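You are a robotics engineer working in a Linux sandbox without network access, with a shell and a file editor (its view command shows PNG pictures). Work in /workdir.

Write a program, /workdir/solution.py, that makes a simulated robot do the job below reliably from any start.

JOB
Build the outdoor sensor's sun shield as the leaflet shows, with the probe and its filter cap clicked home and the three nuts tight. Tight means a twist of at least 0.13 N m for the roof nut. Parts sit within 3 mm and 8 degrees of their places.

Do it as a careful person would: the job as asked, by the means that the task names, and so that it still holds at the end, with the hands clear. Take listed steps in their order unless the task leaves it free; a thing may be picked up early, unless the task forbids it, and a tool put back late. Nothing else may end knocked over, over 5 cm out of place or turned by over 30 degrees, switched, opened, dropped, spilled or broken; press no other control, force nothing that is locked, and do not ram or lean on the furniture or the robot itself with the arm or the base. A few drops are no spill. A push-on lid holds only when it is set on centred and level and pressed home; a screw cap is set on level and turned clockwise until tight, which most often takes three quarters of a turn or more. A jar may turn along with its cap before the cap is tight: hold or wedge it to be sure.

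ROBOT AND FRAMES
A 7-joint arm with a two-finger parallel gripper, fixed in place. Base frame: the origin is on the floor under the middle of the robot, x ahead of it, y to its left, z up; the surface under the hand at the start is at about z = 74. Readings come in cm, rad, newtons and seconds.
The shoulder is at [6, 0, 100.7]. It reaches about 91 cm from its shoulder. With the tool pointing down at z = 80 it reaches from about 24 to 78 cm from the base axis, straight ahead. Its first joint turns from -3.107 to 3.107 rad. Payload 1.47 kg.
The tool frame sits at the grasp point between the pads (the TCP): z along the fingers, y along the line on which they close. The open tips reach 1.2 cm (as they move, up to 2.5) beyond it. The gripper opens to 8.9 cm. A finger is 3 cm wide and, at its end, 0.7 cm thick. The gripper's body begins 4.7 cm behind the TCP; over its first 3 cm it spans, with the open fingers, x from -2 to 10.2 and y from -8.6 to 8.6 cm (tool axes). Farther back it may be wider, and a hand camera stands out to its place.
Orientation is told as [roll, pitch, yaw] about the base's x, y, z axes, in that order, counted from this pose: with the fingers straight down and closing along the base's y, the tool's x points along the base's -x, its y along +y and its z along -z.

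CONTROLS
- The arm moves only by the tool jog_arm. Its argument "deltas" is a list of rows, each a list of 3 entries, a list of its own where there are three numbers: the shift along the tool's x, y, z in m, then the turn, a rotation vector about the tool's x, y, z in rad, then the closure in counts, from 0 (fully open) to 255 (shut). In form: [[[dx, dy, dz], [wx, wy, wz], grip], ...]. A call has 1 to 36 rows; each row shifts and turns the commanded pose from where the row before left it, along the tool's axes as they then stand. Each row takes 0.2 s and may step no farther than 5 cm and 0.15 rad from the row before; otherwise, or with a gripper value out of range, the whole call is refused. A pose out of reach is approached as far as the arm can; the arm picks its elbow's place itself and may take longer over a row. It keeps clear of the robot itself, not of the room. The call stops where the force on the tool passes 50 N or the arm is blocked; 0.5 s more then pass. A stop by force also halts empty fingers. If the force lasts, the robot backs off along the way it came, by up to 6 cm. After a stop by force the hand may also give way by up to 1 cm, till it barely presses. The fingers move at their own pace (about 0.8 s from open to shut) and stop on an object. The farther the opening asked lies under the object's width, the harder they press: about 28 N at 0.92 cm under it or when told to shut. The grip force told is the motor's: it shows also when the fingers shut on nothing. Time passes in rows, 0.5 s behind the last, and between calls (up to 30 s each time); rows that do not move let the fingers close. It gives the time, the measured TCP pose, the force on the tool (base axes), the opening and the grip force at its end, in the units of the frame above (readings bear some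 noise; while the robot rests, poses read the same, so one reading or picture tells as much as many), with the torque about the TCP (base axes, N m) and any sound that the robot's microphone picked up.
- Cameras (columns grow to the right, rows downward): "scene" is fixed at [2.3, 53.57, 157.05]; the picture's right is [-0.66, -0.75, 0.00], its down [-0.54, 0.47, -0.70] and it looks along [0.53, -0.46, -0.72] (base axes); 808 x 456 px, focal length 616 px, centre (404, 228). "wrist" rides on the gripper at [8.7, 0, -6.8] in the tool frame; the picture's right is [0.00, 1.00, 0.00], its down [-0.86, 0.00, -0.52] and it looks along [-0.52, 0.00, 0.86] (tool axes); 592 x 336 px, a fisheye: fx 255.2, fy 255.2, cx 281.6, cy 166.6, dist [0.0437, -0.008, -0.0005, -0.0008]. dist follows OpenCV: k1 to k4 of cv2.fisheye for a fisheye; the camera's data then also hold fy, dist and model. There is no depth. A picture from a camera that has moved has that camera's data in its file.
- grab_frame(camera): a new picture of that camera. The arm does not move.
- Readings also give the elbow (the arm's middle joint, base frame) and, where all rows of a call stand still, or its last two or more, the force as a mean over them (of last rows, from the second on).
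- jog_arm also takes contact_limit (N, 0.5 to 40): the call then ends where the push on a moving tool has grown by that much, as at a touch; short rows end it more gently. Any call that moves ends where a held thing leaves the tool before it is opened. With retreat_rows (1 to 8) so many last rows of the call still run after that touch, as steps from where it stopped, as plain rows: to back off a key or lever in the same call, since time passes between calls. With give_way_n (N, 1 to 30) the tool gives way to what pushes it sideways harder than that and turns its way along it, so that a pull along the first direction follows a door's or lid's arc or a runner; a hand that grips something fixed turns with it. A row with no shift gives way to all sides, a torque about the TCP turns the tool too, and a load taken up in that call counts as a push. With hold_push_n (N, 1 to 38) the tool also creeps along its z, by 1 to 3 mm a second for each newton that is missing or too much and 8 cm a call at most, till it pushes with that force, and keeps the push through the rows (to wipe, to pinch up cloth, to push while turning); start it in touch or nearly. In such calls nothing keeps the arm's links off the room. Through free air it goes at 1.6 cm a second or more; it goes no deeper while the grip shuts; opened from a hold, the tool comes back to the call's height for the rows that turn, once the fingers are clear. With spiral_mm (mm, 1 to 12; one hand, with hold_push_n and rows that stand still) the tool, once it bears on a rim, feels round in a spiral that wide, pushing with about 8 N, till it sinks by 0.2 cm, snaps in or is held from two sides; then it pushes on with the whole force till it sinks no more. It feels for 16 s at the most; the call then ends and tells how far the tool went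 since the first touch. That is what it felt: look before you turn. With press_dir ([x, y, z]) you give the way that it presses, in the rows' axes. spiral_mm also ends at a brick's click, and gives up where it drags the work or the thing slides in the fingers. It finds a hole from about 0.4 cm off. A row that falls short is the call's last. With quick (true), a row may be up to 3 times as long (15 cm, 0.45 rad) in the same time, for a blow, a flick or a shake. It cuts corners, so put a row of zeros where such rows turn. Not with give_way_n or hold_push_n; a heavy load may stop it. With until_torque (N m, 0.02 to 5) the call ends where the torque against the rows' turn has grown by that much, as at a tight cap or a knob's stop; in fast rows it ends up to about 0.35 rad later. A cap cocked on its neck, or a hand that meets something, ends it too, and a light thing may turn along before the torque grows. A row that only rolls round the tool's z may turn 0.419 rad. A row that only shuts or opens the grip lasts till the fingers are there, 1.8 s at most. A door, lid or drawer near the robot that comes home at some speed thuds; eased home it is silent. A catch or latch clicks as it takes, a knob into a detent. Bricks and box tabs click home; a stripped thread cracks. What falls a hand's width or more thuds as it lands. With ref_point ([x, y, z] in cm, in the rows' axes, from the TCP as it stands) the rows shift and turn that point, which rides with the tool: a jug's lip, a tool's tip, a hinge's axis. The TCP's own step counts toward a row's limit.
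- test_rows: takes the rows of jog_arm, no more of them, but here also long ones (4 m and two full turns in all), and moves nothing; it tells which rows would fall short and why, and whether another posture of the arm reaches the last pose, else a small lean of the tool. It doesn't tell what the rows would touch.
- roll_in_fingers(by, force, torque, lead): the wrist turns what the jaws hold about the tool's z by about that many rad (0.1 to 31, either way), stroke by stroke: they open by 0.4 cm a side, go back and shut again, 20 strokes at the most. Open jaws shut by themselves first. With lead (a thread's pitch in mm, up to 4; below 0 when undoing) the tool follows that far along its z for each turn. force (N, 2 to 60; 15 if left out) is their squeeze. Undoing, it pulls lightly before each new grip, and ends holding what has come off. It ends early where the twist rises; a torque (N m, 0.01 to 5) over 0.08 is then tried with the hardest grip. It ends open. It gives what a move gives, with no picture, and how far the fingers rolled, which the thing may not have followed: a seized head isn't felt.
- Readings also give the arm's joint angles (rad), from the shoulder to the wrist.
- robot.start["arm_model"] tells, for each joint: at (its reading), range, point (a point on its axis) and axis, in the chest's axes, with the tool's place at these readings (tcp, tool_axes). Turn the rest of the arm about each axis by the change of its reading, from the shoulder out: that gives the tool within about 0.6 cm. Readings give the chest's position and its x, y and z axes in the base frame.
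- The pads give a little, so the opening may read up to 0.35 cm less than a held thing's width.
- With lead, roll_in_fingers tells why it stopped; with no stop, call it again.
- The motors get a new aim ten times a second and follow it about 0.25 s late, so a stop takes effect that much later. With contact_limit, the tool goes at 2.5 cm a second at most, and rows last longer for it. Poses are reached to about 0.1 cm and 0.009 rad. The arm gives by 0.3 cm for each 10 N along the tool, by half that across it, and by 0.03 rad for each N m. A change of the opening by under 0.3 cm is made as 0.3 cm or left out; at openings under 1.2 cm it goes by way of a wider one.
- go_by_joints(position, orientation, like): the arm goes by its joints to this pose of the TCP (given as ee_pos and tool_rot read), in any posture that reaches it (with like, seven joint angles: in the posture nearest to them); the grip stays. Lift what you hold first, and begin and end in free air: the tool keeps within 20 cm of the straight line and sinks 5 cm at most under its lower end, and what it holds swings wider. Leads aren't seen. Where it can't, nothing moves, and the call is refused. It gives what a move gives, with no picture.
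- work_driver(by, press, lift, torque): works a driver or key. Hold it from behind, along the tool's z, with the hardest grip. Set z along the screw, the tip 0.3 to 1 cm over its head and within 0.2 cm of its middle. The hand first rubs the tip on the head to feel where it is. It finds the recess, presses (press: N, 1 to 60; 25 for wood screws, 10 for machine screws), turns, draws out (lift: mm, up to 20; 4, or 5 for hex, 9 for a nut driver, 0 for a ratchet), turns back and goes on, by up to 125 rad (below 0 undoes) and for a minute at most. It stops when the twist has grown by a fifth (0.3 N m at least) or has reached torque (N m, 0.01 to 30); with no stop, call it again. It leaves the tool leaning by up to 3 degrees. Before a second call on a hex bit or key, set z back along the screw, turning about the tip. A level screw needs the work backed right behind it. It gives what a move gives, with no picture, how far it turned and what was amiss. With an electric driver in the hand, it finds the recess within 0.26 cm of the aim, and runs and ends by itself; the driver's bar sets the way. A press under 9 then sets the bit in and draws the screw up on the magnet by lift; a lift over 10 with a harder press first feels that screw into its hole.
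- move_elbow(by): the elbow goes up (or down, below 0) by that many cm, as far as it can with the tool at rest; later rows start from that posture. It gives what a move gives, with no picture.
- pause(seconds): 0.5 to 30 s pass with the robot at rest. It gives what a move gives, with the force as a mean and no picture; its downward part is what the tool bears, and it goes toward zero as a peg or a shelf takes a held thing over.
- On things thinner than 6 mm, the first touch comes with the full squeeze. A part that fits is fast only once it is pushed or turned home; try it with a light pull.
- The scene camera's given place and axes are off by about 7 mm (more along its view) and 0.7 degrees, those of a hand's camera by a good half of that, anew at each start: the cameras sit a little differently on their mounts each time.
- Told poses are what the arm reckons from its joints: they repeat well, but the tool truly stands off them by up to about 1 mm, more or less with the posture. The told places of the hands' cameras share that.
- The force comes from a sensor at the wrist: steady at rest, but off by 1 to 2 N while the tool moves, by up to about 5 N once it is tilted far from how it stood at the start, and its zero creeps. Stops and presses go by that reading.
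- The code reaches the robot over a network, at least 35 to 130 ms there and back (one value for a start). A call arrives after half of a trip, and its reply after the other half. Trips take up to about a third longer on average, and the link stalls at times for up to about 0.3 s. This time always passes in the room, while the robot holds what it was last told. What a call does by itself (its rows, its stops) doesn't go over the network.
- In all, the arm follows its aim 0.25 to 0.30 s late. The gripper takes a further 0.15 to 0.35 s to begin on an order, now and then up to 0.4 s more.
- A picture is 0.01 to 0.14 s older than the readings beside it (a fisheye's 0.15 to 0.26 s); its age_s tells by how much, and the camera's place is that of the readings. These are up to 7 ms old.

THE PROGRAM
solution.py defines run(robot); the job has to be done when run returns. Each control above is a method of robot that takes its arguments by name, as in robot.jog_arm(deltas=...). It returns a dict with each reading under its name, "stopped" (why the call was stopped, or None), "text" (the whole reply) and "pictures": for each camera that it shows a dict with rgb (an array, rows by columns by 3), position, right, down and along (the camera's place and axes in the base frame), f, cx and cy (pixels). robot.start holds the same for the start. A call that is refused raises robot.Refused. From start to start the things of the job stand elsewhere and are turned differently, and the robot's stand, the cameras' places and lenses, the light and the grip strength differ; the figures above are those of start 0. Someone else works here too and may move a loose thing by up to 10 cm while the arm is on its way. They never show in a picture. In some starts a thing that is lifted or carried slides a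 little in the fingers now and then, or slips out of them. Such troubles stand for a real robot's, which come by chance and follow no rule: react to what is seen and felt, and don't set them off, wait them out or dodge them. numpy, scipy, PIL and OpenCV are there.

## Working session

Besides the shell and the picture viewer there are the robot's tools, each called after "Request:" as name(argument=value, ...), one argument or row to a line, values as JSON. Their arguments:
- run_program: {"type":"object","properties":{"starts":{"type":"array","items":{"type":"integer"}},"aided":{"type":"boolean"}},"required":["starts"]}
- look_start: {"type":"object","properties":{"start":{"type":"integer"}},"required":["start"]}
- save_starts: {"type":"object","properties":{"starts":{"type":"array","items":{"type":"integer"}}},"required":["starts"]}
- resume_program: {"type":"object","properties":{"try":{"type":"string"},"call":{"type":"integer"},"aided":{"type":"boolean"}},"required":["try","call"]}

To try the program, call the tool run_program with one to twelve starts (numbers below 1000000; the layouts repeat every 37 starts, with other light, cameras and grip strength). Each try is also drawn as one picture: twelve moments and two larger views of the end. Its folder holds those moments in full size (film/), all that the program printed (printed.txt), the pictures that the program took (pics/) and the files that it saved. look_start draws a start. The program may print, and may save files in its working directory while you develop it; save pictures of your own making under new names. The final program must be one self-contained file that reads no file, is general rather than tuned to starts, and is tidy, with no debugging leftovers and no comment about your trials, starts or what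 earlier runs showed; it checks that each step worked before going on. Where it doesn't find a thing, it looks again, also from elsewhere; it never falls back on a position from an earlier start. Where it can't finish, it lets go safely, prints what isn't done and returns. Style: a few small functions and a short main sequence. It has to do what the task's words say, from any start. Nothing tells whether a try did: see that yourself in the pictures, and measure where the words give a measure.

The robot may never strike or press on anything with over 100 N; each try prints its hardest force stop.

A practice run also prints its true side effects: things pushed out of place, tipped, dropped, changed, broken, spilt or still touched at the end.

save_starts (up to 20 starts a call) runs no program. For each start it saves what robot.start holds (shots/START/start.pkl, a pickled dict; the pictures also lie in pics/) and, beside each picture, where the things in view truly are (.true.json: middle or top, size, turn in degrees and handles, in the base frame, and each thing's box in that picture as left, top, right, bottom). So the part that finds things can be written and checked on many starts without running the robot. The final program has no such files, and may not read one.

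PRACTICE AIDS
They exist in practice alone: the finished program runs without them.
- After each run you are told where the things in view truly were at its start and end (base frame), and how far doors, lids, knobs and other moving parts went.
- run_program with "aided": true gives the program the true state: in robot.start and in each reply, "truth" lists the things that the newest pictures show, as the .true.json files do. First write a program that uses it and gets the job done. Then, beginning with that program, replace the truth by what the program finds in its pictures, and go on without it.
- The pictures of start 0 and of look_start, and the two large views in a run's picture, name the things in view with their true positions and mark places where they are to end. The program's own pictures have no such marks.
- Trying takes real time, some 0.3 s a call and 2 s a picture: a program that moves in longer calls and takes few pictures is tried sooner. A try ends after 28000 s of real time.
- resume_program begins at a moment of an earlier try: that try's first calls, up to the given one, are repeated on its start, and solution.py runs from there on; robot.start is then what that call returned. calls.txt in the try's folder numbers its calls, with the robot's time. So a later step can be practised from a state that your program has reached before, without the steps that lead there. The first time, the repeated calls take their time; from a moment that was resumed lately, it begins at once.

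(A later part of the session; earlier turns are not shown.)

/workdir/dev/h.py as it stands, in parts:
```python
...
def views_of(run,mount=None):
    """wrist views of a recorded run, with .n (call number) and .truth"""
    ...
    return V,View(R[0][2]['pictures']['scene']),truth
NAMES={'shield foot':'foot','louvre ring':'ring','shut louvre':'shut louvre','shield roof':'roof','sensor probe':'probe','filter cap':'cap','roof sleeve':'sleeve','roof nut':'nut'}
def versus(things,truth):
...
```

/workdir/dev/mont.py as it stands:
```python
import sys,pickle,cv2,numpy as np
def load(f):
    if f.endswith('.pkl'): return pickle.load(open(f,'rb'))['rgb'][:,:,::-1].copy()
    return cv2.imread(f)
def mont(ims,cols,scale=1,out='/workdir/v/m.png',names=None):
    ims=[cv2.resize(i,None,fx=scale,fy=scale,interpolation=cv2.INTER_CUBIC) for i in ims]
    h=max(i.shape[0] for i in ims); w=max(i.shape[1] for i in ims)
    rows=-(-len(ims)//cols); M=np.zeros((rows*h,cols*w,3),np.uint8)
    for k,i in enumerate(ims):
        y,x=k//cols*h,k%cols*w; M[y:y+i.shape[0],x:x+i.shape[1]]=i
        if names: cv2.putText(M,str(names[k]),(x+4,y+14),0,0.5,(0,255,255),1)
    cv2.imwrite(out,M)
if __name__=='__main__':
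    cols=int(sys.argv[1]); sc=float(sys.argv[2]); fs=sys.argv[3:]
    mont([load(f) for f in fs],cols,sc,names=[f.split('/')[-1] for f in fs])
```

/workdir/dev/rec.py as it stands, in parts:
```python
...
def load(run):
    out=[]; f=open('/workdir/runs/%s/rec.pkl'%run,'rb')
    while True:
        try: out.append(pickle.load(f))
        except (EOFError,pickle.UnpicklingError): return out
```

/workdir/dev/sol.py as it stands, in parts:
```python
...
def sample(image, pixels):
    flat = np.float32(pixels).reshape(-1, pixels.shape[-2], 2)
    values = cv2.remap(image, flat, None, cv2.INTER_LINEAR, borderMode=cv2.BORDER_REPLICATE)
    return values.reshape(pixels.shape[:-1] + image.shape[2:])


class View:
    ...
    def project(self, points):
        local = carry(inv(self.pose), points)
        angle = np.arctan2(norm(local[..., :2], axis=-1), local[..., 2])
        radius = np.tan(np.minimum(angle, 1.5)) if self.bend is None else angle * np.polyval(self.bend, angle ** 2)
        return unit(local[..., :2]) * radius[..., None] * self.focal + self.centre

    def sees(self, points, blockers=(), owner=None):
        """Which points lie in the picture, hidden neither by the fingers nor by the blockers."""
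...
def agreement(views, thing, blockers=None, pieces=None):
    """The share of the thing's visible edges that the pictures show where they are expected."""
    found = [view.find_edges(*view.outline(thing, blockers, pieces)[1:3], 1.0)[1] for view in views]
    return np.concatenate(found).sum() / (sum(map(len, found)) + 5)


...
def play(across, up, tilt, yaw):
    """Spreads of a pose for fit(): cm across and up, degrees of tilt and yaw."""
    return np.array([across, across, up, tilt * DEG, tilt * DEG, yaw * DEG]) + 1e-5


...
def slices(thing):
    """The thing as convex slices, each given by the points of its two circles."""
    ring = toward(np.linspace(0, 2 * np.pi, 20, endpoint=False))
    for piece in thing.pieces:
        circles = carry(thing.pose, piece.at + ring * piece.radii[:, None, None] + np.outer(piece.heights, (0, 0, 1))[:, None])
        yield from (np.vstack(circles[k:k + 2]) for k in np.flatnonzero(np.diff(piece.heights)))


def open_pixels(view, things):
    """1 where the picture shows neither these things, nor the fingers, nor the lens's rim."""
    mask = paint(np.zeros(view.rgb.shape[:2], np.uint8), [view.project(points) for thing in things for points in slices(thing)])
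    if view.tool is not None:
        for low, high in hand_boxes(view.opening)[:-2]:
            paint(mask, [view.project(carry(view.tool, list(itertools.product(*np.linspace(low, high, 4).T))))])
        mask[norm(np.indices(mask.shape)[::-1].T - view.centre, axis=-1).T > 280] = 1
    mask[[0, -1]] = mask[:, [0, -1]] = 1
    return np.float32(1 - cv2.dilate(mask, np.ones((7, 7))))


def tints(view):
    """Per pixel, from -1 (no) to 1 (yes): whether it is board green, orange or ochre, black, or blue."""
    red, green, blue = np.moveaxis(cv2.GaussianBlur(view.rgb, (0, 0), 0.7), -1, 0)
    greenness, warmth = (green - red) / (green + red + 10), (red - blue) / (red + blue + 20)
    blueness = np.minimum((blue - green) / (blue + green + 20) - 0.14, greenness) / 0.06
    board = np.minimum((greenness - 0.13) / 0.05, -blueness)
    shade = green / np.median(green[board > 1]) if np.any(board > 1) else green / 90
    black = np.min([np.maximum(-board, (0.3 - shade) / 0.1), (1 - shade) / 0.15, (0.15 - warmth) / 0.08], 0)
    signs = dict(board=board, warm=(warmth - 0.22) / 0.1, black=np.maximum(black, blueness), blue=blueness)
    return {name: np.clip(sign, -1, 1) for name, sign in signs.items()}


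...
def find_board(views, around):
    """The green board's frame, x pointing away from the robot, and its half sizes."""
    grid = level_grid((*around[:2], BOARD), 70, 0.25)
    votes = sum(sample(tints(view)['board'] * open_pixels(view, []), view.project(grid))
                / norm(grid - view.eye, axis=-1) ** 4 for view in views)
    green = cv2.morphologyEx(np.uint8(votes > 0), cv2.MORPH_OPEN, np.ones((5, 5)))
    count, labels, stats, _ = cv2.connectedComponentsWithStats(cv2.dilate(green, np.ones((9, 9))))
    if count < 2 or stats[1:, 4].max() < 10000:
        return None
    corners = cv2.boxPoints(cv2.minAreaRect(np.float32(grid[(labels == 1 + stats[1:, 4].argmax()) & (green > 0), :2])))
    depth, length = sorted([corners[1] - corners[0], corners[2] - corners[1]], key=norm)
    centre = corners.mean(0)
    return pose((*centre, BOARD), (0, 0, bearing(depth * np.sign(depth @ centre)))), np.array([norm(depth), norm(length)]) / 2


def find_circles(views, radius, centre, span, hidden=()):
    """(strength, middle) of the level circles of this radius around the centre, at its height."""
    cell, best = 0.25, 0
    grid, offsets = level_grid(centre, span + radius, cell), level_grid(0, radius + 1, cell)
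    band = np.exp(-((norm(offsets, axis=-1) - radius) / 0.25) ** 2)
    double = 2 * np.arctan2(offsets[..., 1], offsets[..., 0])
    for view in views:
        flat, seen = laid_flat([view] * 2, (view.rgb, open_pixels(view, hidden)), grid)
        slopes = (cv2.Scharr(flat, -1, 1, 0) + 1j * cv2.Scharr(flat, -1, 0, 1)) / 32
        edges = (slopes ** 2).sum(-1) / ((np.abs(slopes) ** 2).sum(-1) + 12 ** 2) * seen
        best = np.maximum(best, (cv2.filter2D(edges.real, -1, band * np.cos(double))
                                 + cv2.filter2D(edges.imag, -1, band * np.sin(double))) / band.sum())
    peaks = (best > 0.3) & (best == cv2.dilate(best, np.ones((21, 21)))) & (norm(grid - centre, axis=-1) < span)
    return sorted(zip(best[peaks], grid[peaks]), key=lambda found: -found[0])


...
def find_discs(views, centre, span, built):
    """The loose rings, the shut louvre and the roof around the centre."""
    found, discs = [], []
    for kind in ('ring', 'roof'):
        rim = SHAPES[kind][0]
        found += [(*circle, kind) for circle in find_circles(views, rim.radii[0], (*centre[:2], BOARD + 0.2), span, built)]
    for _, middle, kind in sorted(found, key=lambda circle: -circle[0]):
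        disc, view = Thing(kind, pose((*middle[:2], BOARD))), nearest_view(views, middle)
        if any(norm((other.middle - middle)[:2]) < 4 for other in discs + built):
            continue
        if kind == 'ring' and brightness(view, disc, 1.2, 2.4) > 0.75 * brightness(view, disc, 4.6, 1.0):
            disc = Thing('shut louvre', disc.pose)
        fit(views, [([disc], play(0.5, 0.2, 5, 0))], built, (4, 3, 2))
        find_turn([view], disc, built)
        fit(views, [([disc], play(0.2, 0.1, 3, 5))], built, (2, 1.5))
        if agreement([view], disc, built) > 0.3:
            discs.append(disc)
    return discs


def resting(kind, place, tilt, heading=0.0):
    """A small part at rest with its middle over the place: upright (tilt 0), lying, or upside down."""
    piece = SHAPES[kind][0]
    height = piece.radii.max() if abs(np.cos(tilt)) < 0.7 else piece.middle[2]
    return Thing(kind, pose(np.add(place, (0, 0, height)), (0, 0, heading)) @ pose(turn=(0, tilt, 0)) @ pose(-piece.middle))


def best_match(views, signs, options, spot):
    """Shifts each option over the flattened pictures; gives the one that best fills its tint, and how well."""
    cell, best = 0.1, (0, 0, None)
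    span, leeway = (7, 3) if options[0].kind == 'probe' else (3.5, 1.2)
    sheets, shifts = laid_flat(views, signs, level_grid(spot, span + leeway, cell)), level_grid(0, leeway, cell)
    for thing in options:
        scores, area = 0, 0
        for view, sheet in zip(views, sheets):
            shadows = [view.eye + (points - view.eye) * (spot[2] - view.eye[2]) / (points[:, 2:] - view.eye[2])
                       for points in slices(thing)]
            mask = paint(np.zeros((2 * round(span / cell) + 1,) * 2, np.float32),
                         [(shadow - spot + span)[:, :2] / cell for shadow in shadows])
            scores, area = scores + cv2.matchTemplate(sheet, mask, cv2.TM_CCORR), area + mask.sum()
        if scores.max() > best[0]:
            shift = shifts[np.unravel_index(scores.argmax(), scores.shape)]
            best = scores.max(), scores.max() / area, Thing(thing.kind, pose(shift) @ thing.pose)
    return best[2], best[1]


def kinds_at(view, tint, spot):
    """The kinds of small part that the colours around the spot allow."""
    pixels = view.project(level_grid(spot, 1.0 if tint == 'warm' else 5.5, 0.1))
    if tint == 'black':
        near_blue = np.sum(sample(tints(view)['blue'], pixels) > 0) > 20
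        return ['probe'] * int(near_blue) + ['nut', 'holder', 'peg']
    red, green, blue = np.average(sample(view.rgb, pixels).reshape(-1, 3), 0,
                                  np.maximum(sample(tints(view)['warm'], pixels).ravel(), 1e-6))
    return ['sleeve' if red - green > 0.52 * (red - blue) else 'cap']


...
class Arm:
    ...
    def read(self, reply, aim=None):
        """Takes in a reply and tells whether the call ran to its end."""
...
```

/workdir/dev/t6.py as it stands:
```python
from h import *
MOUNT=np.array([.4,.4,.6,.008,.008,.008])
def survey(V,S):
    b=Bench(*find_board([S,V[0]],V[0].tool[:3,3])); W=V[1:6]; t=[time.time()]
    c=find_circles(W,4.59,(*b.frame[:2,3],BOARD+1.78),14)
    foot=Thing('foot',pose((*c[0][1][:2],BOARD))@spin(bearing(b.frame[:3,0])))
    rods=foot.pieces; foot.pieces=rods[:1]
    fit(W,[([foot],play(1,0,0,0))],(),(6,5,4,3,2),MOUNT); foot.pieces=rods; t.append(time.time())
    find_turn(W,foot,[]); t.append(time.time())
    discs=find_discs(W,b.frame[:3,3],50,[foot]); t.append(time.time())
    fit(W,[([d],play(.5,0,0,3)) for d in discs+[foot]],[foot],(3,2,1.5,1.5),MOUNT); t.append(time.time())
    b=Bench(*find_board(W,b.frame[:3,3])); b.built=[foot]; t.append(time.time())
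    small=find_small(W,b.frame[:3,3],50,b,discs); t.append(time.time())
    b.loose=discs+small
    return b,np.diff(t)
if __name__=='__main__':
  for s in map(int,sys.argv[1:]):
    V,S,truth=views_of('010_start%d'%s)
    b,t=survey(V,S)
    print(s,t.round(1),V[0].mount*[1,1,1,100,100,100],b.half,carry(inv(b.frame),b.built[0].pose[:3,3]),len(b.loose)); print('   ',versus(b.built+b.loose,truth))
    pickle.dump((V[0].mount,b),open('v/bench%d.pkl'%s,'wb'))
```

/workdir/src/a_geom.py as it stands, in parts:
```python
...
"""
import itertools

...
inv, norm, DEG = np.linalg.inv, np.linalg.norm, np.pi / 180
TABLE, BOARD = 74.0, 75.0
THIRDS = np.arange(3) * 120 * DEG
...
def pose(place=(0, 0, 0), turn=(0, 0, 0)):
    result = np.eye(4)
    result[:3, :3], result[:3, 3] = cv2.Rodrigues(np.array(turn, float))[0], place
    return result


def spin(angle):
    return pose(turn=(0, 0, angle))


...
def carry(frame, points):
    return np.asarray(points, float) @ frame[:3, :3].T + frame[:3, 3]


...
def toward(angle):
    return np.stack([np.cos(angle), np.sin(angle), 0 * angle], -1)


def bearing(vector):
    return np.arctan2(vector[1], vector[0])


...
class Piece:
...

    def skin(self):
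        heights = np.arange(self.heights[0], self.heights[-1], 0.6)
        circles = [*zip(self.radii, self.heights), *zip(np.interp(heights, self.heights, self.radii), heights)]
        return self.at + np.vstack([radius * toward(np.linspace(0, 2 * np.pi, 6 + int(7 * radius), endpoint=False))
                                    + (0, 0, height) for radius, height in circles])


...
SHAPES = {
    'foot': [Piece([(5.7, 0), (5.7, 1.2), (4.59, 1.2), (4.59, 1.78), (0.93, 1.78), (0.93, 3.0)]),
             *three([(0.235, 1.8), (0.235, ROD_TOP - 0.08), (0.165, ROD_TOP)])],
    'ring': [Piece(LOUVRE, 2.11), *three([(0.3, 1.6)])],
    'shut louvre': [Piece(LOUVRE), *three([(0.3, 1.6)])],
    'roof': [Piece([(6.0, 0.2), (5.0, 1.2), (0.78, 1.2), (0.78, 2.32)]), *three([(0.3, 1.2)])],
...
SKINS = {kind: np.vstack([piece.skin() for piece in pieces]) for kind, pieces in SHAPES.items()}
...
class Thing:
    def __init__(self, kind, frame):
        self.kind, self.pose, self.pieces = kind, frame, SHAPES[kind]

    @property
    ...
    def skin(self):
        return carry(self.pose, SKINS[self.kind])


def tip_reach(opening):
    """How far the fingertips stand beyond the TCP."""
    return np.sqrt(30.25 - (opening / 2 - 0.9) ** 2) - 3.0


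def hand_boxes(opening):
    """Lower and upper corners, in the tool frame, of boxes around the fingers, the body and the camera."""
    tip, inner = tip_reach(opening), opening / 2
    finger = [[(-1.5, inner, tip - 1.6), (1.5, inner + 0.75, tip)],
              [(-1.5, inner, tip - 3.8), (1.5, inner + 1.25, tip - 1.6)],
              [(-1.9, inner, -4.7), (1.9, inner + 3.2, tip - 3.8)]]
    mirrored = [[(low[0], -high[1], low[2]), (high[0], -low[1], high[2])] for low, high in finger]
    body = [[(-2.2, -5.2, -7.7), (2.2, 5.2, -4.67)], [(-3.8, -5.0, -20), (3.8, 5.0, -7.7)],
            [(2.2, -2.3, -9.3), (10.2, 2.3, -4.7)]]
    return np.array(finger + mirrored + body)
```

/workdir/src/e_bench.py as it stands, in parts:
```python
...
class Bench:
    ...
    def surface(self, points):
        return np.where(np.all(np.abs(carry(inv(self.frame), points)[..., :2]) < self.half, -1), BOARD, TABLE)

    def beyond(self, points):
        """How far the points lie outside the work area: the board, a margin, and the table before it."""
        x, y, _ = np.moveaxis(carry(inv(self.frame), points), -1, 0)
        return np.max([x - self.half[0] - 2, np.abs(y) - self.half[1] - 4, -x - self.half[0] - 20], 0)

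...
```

```bash
cd /workdir; python3 - <<'E'
import re
p='src/a_geom.py'; s=open(p).read()
a=s.index('def hand_boxes')
s=s[:a]+'''def hand_boxes(opening):
    """Lower and upper corners, in the tool frame, of boxes around the fingers, the body and the camera."""
    tip, inner = tip_reach(opening), opening / 2
    boxes = []
    for half, thickness, back, front in ((1.5, 0.75, tip - 1.6, tip), (1.5, 1.25, tip - 3.8, tip - 1.6),
                                         (1.9, 3.2, -4.7, tip - 3.8)):
        boxes += [[(-half, inner, back), (half, inner + thickness, front)],
                  [(-half, -inner - thickness, back), (half, -inner, front)]]
    return np.array(boxes + [[(-2.3, -5.2, -7.7), (2.7, 5.2, -4.67)], [(-3.8, -5.0, -20), (3.8, 5.0, -7.7)],
                             [(2.2, -2.3, -9.3), (10.2, 2.3, -4.7)]])
'''
s=s.replace('''    def __init__(self, kind, frame):
        self.kind, self.pose, self.pieces = kind, frame, SHAPES[kind]
''','''    """A part with its pose. Of a sleeve, and of a cap until its mouth is seen, either end may be the top."""

    def __init__(self, kind, frame):
        self.kind, self.pose, self.pieces = kind, frame, SHAPES[kind]
        self.either_way = kind in ('sleeve', 'cap')

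    @property
    def radius(self):
        return self.pieces[0].radii.max()

    @property
    def height(self):
        return self.pieces[0].heights[-1]
''')
s=s.replace('''    def skin(self):
        return carry(self.pose, SKINS[self.kind])
''','''    def skin(self):
        return carry(self.pose, SKINS[self.kind])

    def reversed(self):
        return Thing(self.kind, self.pose @ pose((0, 0, self.height), (np.pi, 0, 0)))
''')
open(p,'w').write(s)
E
cat > src/c_find.py <<'E'


# ---------------------------------------------------------------- finding things

def play(across, up, tilt, yaw):
    """Spreads of a pose for fit(): cm across and up, degrees of tilt and yaw."""
    return np.array([across, across, up, tilt * DEG, tilt * DEG, yaw * DEG]) + 1e-5


def level_grid(centre, span, cell):
    steps = np.arange(-round(span / cell), round(span / cell) + 1) * cell
    return centre + np.stack(np.meshgrid(steps, steps, [0.0]), -1)[:, :, 0]


def circle(radius, height, count=24):
    return radius * toward(np.linspace(0, 2 * np.pi, count, endpoint=False)) + (0, 0, height)


def apart(first, second):
    return norm(np.subtract(first, second)[..., :2], axis=-1)


def paint(mask, outlines):
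    for outline in outlines:
        cv2.fillConvexPoly(mask, cv2.convexHull(np.int32(np.round(outline * 8))), 1, shift=3)
    return mask


def slices(thing, shrink=0.0):
    """The thing as convex slices, each given by the points of its two circles."""
    for piece in thing.pieces:
        heights = np.clip(piece.heights, piece.heights[0] + shrink, piece.heights[-1] - shrink)
        circles = [carry(thing.pose, piece.at + circle(*place)) for place in zip(piece.radii - shrink, heights)]
        yield from (np.vstack(circles[k:k + 2]) for k in np.flatnonzero(np.diff(heights)))


def open_pixels(view, things):
    """1 where the picture shows neither these things, nor the fingers, nor the lens's rim."""
    outlines = [view.project(points) for thing in things for points in slices(thing)]
    mask = paint(np.zeros(view.rgb.shape[:2], np.uint8), outlines)
    if view.tool is not None:
        for low, high in hand_boxes(view.opening)[:-2]:
            paint(mask, [view.project(carry(view.tool, list(itertools.product(*np.linspace(low, high, 4).T))))])
        mask[norm(np.indices(mask.shape)[::-1].T - view.centre, axis=-1).T > 280] = 1
    mask[[0, -1]] = mask[:, [0, -1]] = 1
    return np.float32(1 - cv2.dilate(mask, np.ones((5, 5))))


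@functools.lru_cache(8)
def tints(view):
    """Per pixel, from -1 (no) to 1 (yes): whether it is board green, orange or ochre, black, or blue."""
    red, green, blue = np.moveaxis(cv2.GaussianBlur(view.rgb, (0, 0), 0.7), -1, 0)
    greenness, warmth = (green - red) / (green + red + 10), (red - blue) / (red + blue + 20)
    blueness = np.minimum((blue - green) / (blue + green + 20) - 0.14, greenness) / 0.06
    board = np.minimum((greenness - 0.13) / 0.05, -blueness)
    shade = green / np.median(green[board > 1]) if np.any(board > 1) else green / 90
    black = np.min([np.maximum(-board, (0.3 - shade) / 0.1), (1 - shade) / 0.15, (0.15 - warmth) / 0.08], 0)
    signs = dict(board=board, warm=(warmth - 0.22) / 0.1, black=np.maximum(black, blueness), blue=blueness)
    return {name: np.clip(sign, -1, 1) for name, sign in signs.items()}


def laid_flat(views, images, grid):
    return [sample(image, view.project(grid)) for view, image in zip(views, images)]


def shade_of(view, thing, radius, height):
    return np.median(sample(view.rgb, view.project(carry(thing.pose, circle(radius, height))))[..., 0])


def nearest_view(views, point):
    return max(views, key=lambda view: view.sees(point + 4 * toward(THIRDS)).sum() - norm(view.eye - point) / 100)


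def find_board(views, around):
    """The green board's frame, x pointing away from the robot, and its half sizes."""
    grid = level_grid((*around[:2], BOARD), 66, 0.15)
    votes = sum(sample(tints(view)['board'] * open_pixels(view, []), view.project(grid))
                / norm(grid - view.eye, axis=-1) ** 4 for view in views)
    green = cv2.morphologyEx(np.uint8(votes > 0), cv2.MORPH_OPEN, np.ones((9, 9)))
    count, labels, stats, _ = cv2.connectedComponentsWithStats(cv2.dilate(green, np.ones((15, 15))))
    if count < 2 or stats[1:, 4].max() < 25000:
        return None
    cells = grid[(labels == 1 + stats[1:, 4].argmax()) & (green > 0), :2]
    corners = cv2.boxPoints(cv2.minAreaRect(np.float32(cells)))
    depth, length = sorted([corners[1] - corners[0], corners[2] - corners[1]], key=norm)
    centre = corners.mean(0)
    frame = pose((*centre, BOARD), (0, 0, bearing(depth * np.sign(depth @ centre))))
    return frame, np.array([norm(depth), norm(length)]) / 2 + 0.15


def find_circles(views, radius, centre, span, hidden=()):
    """(strength, middle) of the level circles of this radius around the centre, at its height."""
    cell, best = 0.25, 0
    grid, offsets = level_grid(centre, span + radius, cell), level_grid(0, radius + 1, cell)
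    band = np.exp(-((norm(offsets, axis=-1) - radius) / 0.25) ** 2)
    double = 2 * np.arctan2(offsets[..., 1], offsets[..., 0])
    for view in views:
        flat, seen = laid_flat([view] * 2, (view.rgb, open_pixels(view, hidden)), grid)
        slopes = (cv2.Scharr(flat, -1, 1, 0) + 1j * cv2.Scharr(flat, -1, 0, 1)) / 32
        edges = (slopes ** 2).sum(-1) / ((np.abs(slopes) ** 2).sum(-1) + 12 ** 2) * seen
        best = np.maximum(best, (cv2.filter2D(edges.real, -1, band * np.cos(double))
                                 + cv2.filter2D(edges.imag, -1, band * np.sin(double))) / band.sum())
    peaks = (best > 0.3) & (best == cv2.dilate(best, np.ones((21, 21)))) & (apart(grid, centre) < span)
    return sorted(zip(best[peaks], grid[peaks]), key=lambda found: -found[0])


def find_turn(views, thing, blockers=None):
    """The turn about its axis that brings a disc's holes, or the foot's rods, onto those in the pictures."""
    options = [Thing(thing.kind, thing.pose @ spin(angle)) for angle in np.arange(-60, 60, 2) * DEG]
    best = max(options, key=lambda option: agreement(views, option, blockers, option.pieces[1:]))
    return best.pose @ inv(thing.pose)


def find_discs(views, centre, span, bench):
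    """The loose rings, the shut louvre and the roof around the centre."""
    found, discs = [], []
    for kind in ('ring', 'roof'):
        circles = find_circles(views, SHAPES[kind][0].radii[0], (*centre[:2], BOARD + 0.2), span, bench.built)
        found += [(strength, middle, kind) for strength, middle in circles if bench.beyond(middle) < 1]
    for _, middle, kind in sorted(found, key=lambda option: -option[0]):
        disc, view = Thing(kind, pose((*middle[:2], BOARD))), nearest_view(views, middle)
        if any(apart(other.middle, middle) < 4 for other in discs + bench.built):
            continue
        if kind == 'ring' and shade_of(view, disc, 1.2, 2.4) > 0.75 * shade_of(view, disc, 4.6, 1.0):
            disc = Thing('shut louvre', disc.pose)
        fit(views, [([disc], play(0.5, 0.05, 5, 0))], bench.built, (4, 3, 2))
        disc.pose = find_turn([view], disc) @ disc.pose
        fit(views, [([disc], play(0.2, 0.02, 3, 5))], bench.built, (2, 1.5))
        if agreement([view], disc, bench.built) > 0.3:
            discs.append(disc)
    return discs


def resting(kind, place, tilt, heading=0.0):
    """A small part at rest with its middle over the place: upright (tilt 0), lying, or upside down."""
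    piece = SHAPES[kind][0]
    height = piece.radii.max() if abs(np.cos(tilt)) < 0.7 else piece.middle[2] + 0.2 * (kind == 'probe')
    frame = pose(np.add(place, (0, 0, height)), (0, 0, heading)) @ pose(turn=(0, tilt, 0))
    return Thing(kind, frame @ pose(-piece.middle))


def best_match(views, signs, options, spot):
    """Shifts each option over the flattened pictures; gives the one that best fills its tint, and how well."""
    cell, best = 0.1, (0, 0, None)
    span, leeway = (7, 3) if options[0].kind == 'probe' else (3.5, 1.2)
    sheets, shifts = laid_flat(views, signs, level_grid(spot, span + leeway, cell)), level_grid(0, leeway, cell)
    for thing in options:
        scores, area, parts = 0, 1, list(slices(thing, 0.08))
        for view, sheet in zip(views, sheets):
            shadows = [view.eye + (points - view.eye) * (spot[2] - view.eye[2]) / (points[:, 2:] - view.eye[2])
                       for points in parts]
            mask = paint(np.zeros((2 * round(span / cell) + 1,) * 2, np.float32),
                         [(shadow - spot + span)[:, :2] / cell for shadow in shadows])
            scores = scores + cv2.matchTemplate(sheet, mask, cv2.TM_CCORR)
            area = area + cv2.matchTemplate(np.abs(sheet), mask, cv2.TM_CCORR)
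        top = np.unravel_index(scores.argmax(), scores.shape)
        if scores[top] > best[0]:
            best = scores[top], scores[top] / area[top], Thing(thing.kind, pose(shifts[top]) @ thing.pose)
    return best[2], best[1]


def kinds_at(view, tint, spot):
    """The kinds of small part that the colours around the spot allow."""
    pixels = view.project(level_grid(spot, 1.0 if tint == 'warm' else 5.5, 0.1))
    if tint == 'black':
        near_blue = np.sum(sample(tints(view)['blue'], pixels) > 0) > 20
        return ['probe'] * int(near_blue) + ['nut', 'peg']
    weights = np.maximum(sample(tints(view)['warm'], pixels).ravel(), 1e-6)
    red, green, blue = np.average(sample(view.rgb, pixels).reshape(-1, 3), 0, weights)
    return ['sleeve' if red - green > 0.52 * (red - blue) else 'cap']


def attitudes(kind):
    """The (tilt, heading) pairs in which a small part can rest and look different."""
    turn = {'peg': 0, 'cap': 180, 'sleeve': 180}.get(kind, 360)
    return [(0, 0)] + [(np.pi / 2, heading * DEG) for heading in range(0, turn, 15)] + [(np.pi, 0)] * (kind == 'nut')


def find_small(views, centre, span, bench, known):
    """The probe, the cap, the sleeves, the nuts and empty pegs around the centre."""
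    grid, things = level_grid((*centre[:2], BOARD + 0.1), span, 0.2), []
    inside = (apart(grid, centre) < span) & (bench.beyond(grid) < 0)
    for tint in ('warm', 'black'):
        hidden = bench.built + (known + things) * (tint == 'black')
        signs = [tints(view)[tint] * open_pixels(view, hidden) for view in views]
        votes = cv2.GaussianBlur(sum(laid_flat(views, signs, grid)), (0, 0), 1.5) * inside
        for _ in range(16):
            if votes.max() < 0.3:
                break
            spot = grid[np.unravel_index(votes.argmax(), votes.shape)]
            votes[apart(grid, spot) < 1] = 0
            floors = set(bench.surface(level_grid(spot, 1.2, 1.2)).ravel())
            options = [resting(kind, (*spot[:2], floor), *attitude) for floor in floors
                       for kind in kinds_at(nearest_view(views, spot), tint, spot) for attitude in attitudes(kind)]
            thing, fill = best_match(views, signs, options, spot)
            if fill > 0.4:
                things.append(thing)
                signs = [sign * open_pixels(view, [thing]) for view, sign in zip(views, signs)]
                votes = np.minimum(votes, cv2.GaussianBlur(sum(laid_flat(views, signs, grid)), (0, 0), 1.5))
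    return things
E
sed -i 's/^import itertools$/import functools\nimport itertools/' src/a_geom.py
python3 - <<'E'
p='/workdir/src/e_bench.py'; s=open(p).read()
s=s.replace("return np.max([x - self.half[0] - 2, np.abs(y) - self.half[1] - 4, -x - self.half[0] - 20], 0)","return np.max([x - self.half[0] + 0.5, np.abs(y) - self.half[1] - 4, -x - self.half[0] - 20], 0)")
open(p,'w').write(s)
p='/workdir/dev/t6.py'; s=open(p).read()
s=s.replace("find_turn(W,foot,[]);","foot.pose=find_turn(W,foot)@foot.pose; b.built=[foot];").replace("find_discs(W,b.frame[:3,3],50,[foot])","find_discs(W,b.frame[:3,3],50,b)")
open(p,'w').write(s)
E
(python3 dev/t6.py 15 27 16 17 > v/a.txt 2>&1 &  python3 dev/t6.py 28 29 13 8 > v/b.txt 2>&1; wait); cat v/a.txt v/b.txt
```

```text
15 [0.2 1.  1.9 1.2 0.8 3.4] [ 0.117  0.121  0.402 -0.272  0.39   0.409] [15.825 39.9  ] [-6.072 -0.067 -0.   ] 16
    fo[-1  0  0]-0 ro[-1  0  0]+0 ri[-1 -1 -2]+0 ri[-2  3  0]+0 ri[-1 -1  0]-0 ri[ 0 -1  2]+0 ri[-1 -1  1]-0 ri[-2 -3  0]-2 T4/0 sh[ 0 -1  0]+0 ca[-1 -1  0] T90/90 sl[-2 -1  0] sl[-1  0  0] sl[-1  0  0] nu[0 0 0] nu[-1 -2  0] T90/90 pr[-1 -1  0] nut?[ 60.4 -20.1  76.1]
27 [0.1 0.9 1.8 2.6 0.6 3.5] [ 0.359  0.02  -0.459 -0.136 -0.865 -0.208] [15.75  39.675] [-5.984  0.054 -0.   ] 16
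    fo[0 1 0]-0 ro[0 1 0]-0 ri[0 1 0]+0 ri[0 1 0]+0 ri[0 1 0]-0 ri[0 0 0]-0 ri[0 1 0]-0 sh[0 0 0]+0 ri[0 1 0]+0 ca[-1  0  0] T90/89 sl[0 1 0] sl[0 1 0] sl[0 1 0] nu[1 1 0] nu[0 1 0] T180/180 nu[0 1 0] pr[0 1 0]
16 [0.1 0.9 1.8 2.7 0.7 3.5] [-0.076  0.373 -0.34   0.132  0.528  0.351] [15.848 39.766] [-6.051  0.02   0.   ] 16
    fo[ 0 -1  0]+0 ro[ 0 -1  1]+0 ri[-1 -1 -1]+0 ri[-1 -1  0]+1 ri[ 0 -1  1]+0 ri[ 0 -1  2]-0 ri[-1  0  0]-0 ri[-1  0  0]+0 sh[ 1 -1  2]+0 ca[ 0 -2  0] T90/90 sl[-1 -2  0] T90/90 sl[-2 -1  0] sl[-1 -2  0] pr[-1 -1  0] nu[-2 -1  0] nu[ 0 -2  0] nu[-1 -1  0]
17 [0.1 0.9 1.6 2.4 0.8 4.6] [-0.452  0.008  1.294  0.919  0.302 -0.094] [15.675 39.825] [-6.003 -0.054  0.   ] 15
    fo[1 0 0]+0 ri[ 0  2 -1]+0 ro[1 0 0]+0 ri[1 1 0]-0 ri[1 0 1]+0 ri[ 0  2 -1]+0 ri[1 1 0]+0 ca[2 0 0] T90/89 sl[0 0 0] sl[0 1 0] sl[-1  0  0] T90/90 nu[1 1 0] nut?[ 60.6 -25.   76.1] nu[0 0 0] pr[1 1 0] peg?[ 53.1 -51.8  75.4]
28 [0.2 1.2 1.9 1.6 0.7 3.3] [-0.048 -0.151  0.119  0.129 -0.44   0.603] [15.726 39.524] [-5.973 -0.236  0.   ] 16
    fo[ 1 -1  0]-0 ro[0 1 0]+0 ri[ 0  1 -1]+0 ri[1 0 1]-0 ri[-1  2 -1]-0 ri[0 1 0]+0 ri[1 0 0]+0 ri[2 0 0]+0 sh[-2  1 -1]+0 sl[1 0 0] sl[0 0 0] ca[0 0 0] T90/90 sl[0 0 0] pr[0 0 0] nu[1 1 0] T90/90 nu[-1  1  0] nu[-1  1  0]
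29 [0.1 0.9 1.9 1.8 0.7 3.5] [-0.472 -0.053 -0.687  0.06   0.316 -0.457] [15.675 39.525] [-5.988 -0.054 -0.   ] 16
    fo[1 0 0]-0 ro[0 1 0]-0 ri[ 0  0 -1]-0 ri[1 1 0]+0 ri[1 0 1]-0 ri[0 1 0]-0 ri[ 1  0 -1]-0 sh[0 1 1]-0 ri[ 1 -2  1]-0 T8/8 sl[1 0 0] ca[ 1 -1  0] T90/90 sl[1 0 0] sl[1 0 0] nu[1 0 0] nu[0 0 0] pr[1 0 0] nu[ 1 -1  0]
13 [0.2 0.9 1.7 1.4 0.6 3.8] [-0.033 -0.154 -0.93   0.309  1.549 -0.674] [15.747 39.603] [-5.993  0.073 -0.   ] 14
    fo[1 1 0]+0 ro[1 1 1]+0 ri[-1  1 -2]+0 ri[-1  1 -1]+0 ri[-1  0 -1]+0 ri[2 1 1]+0 ri[-2  1 -2]+1 ca[1 0 0] T90/90 sl[0 0 0] sl[1 0 0] T90/90 sl[0 0 0] pr[1 1 0] nu[2 1 0] nu[1 0 0] nu[1 0 0]
8 [0.1 0.9 1.9 3.9 0.6 3.3] [0.193 0.463 0.267 0.388 0.362 0.499] [15.758 39.847] [-5.996 -0.133 -0.   ] 16
    fo[-1 -1  0]+0 ri[-1 -1  0]+0 ri[-1 -1  0]+0 ro[-1 -1  0]+0 ri[-2  2 -1]+1 ri[-1  0 -1]-0 ri[-1 -1  1]+0 ri[-1 -1  1]+0 sh[-2 -1  0]+0 ca[-1  0  0] T90/90 sl[-2  0  0] sl[-1  0  0] sl[ 0 -1  0] nu[-1 -1  0] nut?[ 60.3 -21.3  76.1] pr[-1 -1  0] nu[-1  0  0]
```

```bash
cd /workdir; cat > dev/t7.py <<'E'
from h import *
ims=[]
for s in (17,13):
    m,b=pickle.load(open('v/bench%d.pkl'%s,'rb'))
    V,S,truth=views_of('010_start%d'%s,m); W=V[1:6]
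    print([(round(float(a),2),p[:2].round(0).tolist()) for a,p in find_circles(W,5.4,(*b.frame[:2,3],75.2),50,b.built) if b.beyond(p)<1])
    for t in truth:
        if t['name'] in('shut louvre','louvre ring'):
            d=Thing(NAMES[t['name']],pose((*t['centre'][:2],75),(0,0,(t['yaw']+90)*DEG))); v=nearest_view(W,d.middle)
            print(t['name'],t['centre'],'%.2f'%agreement([v],d,b.built),'%.2f'%(shade_of(v,d,1.2,2.4)/shade_of(v,d,4.6,1)),W.index(v))
    ims+=[np.uint8(W[k].rgb[:,:,::-1]) for k in(1,4)]
mont(ims,2,1.3)
E
python3 dev/t7.py
```

```text
[(0.95, [68.0, 5.0]), (0.95, [54.0, 5.0]), (0.94, [68.0, 19.0]), (0.94, [54.0, -35.0]), (0.94, [54.0, 19.0]), (0.93, [54.0, -49.0]), (0.68, [75.0, -51.0]), (0.5, [67.0, -36.0])]
louvre ring [54.0, 5.0, 76.2] 0.76 0.17 2
louvre ring [54.0, 18.7, 76.2] 0.55 0.16 1
louvre ring [67.5, 5.0, 76.2] 0.72 0.14 2
louvre ring [54.0, -35.0, 76.2] 0.69 0.16 4
louvre ring [54.0, -48.7, 76.2] 0.76 0.16 4
louvre ring [67.5, 18.7, 76.2] 0.44 0.15 1
shut louvre [74.9, -50.6, 76.2] 0.65 1.14 4
[(0.93, [54.0, -30.0]), (0.93, [54.0, -44.0]), (0.92, [67.0, 24.0]), (0.92, [54.0, 10.0]), (0.92, [67.0, 10.0]), (0.92, [54.0, 24.0]), (0.65, [77.0, -45.0]), (0.48, [68.0, -31.0])]
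louvre ring [54.0, 10.0, 76.2] 0.79 0.16 2
louvre ring [54.0, 23.7, 76.2] 0.68 0.14 1
louvre ring [67.5, 10.0, 76.2] 0.80 0.13 2
louvre ring [54.0, -30.0, 76.2] 0.71 0.16 4
louvre ring [54.0, -43.7, 76.2] 0.75 0.15 4
louvre ring [67.5, 23.7, 76.2] 0.71 0.12 1
shut louvre [76.6, -44.6, 76.2] 0.48 1.12 0
```

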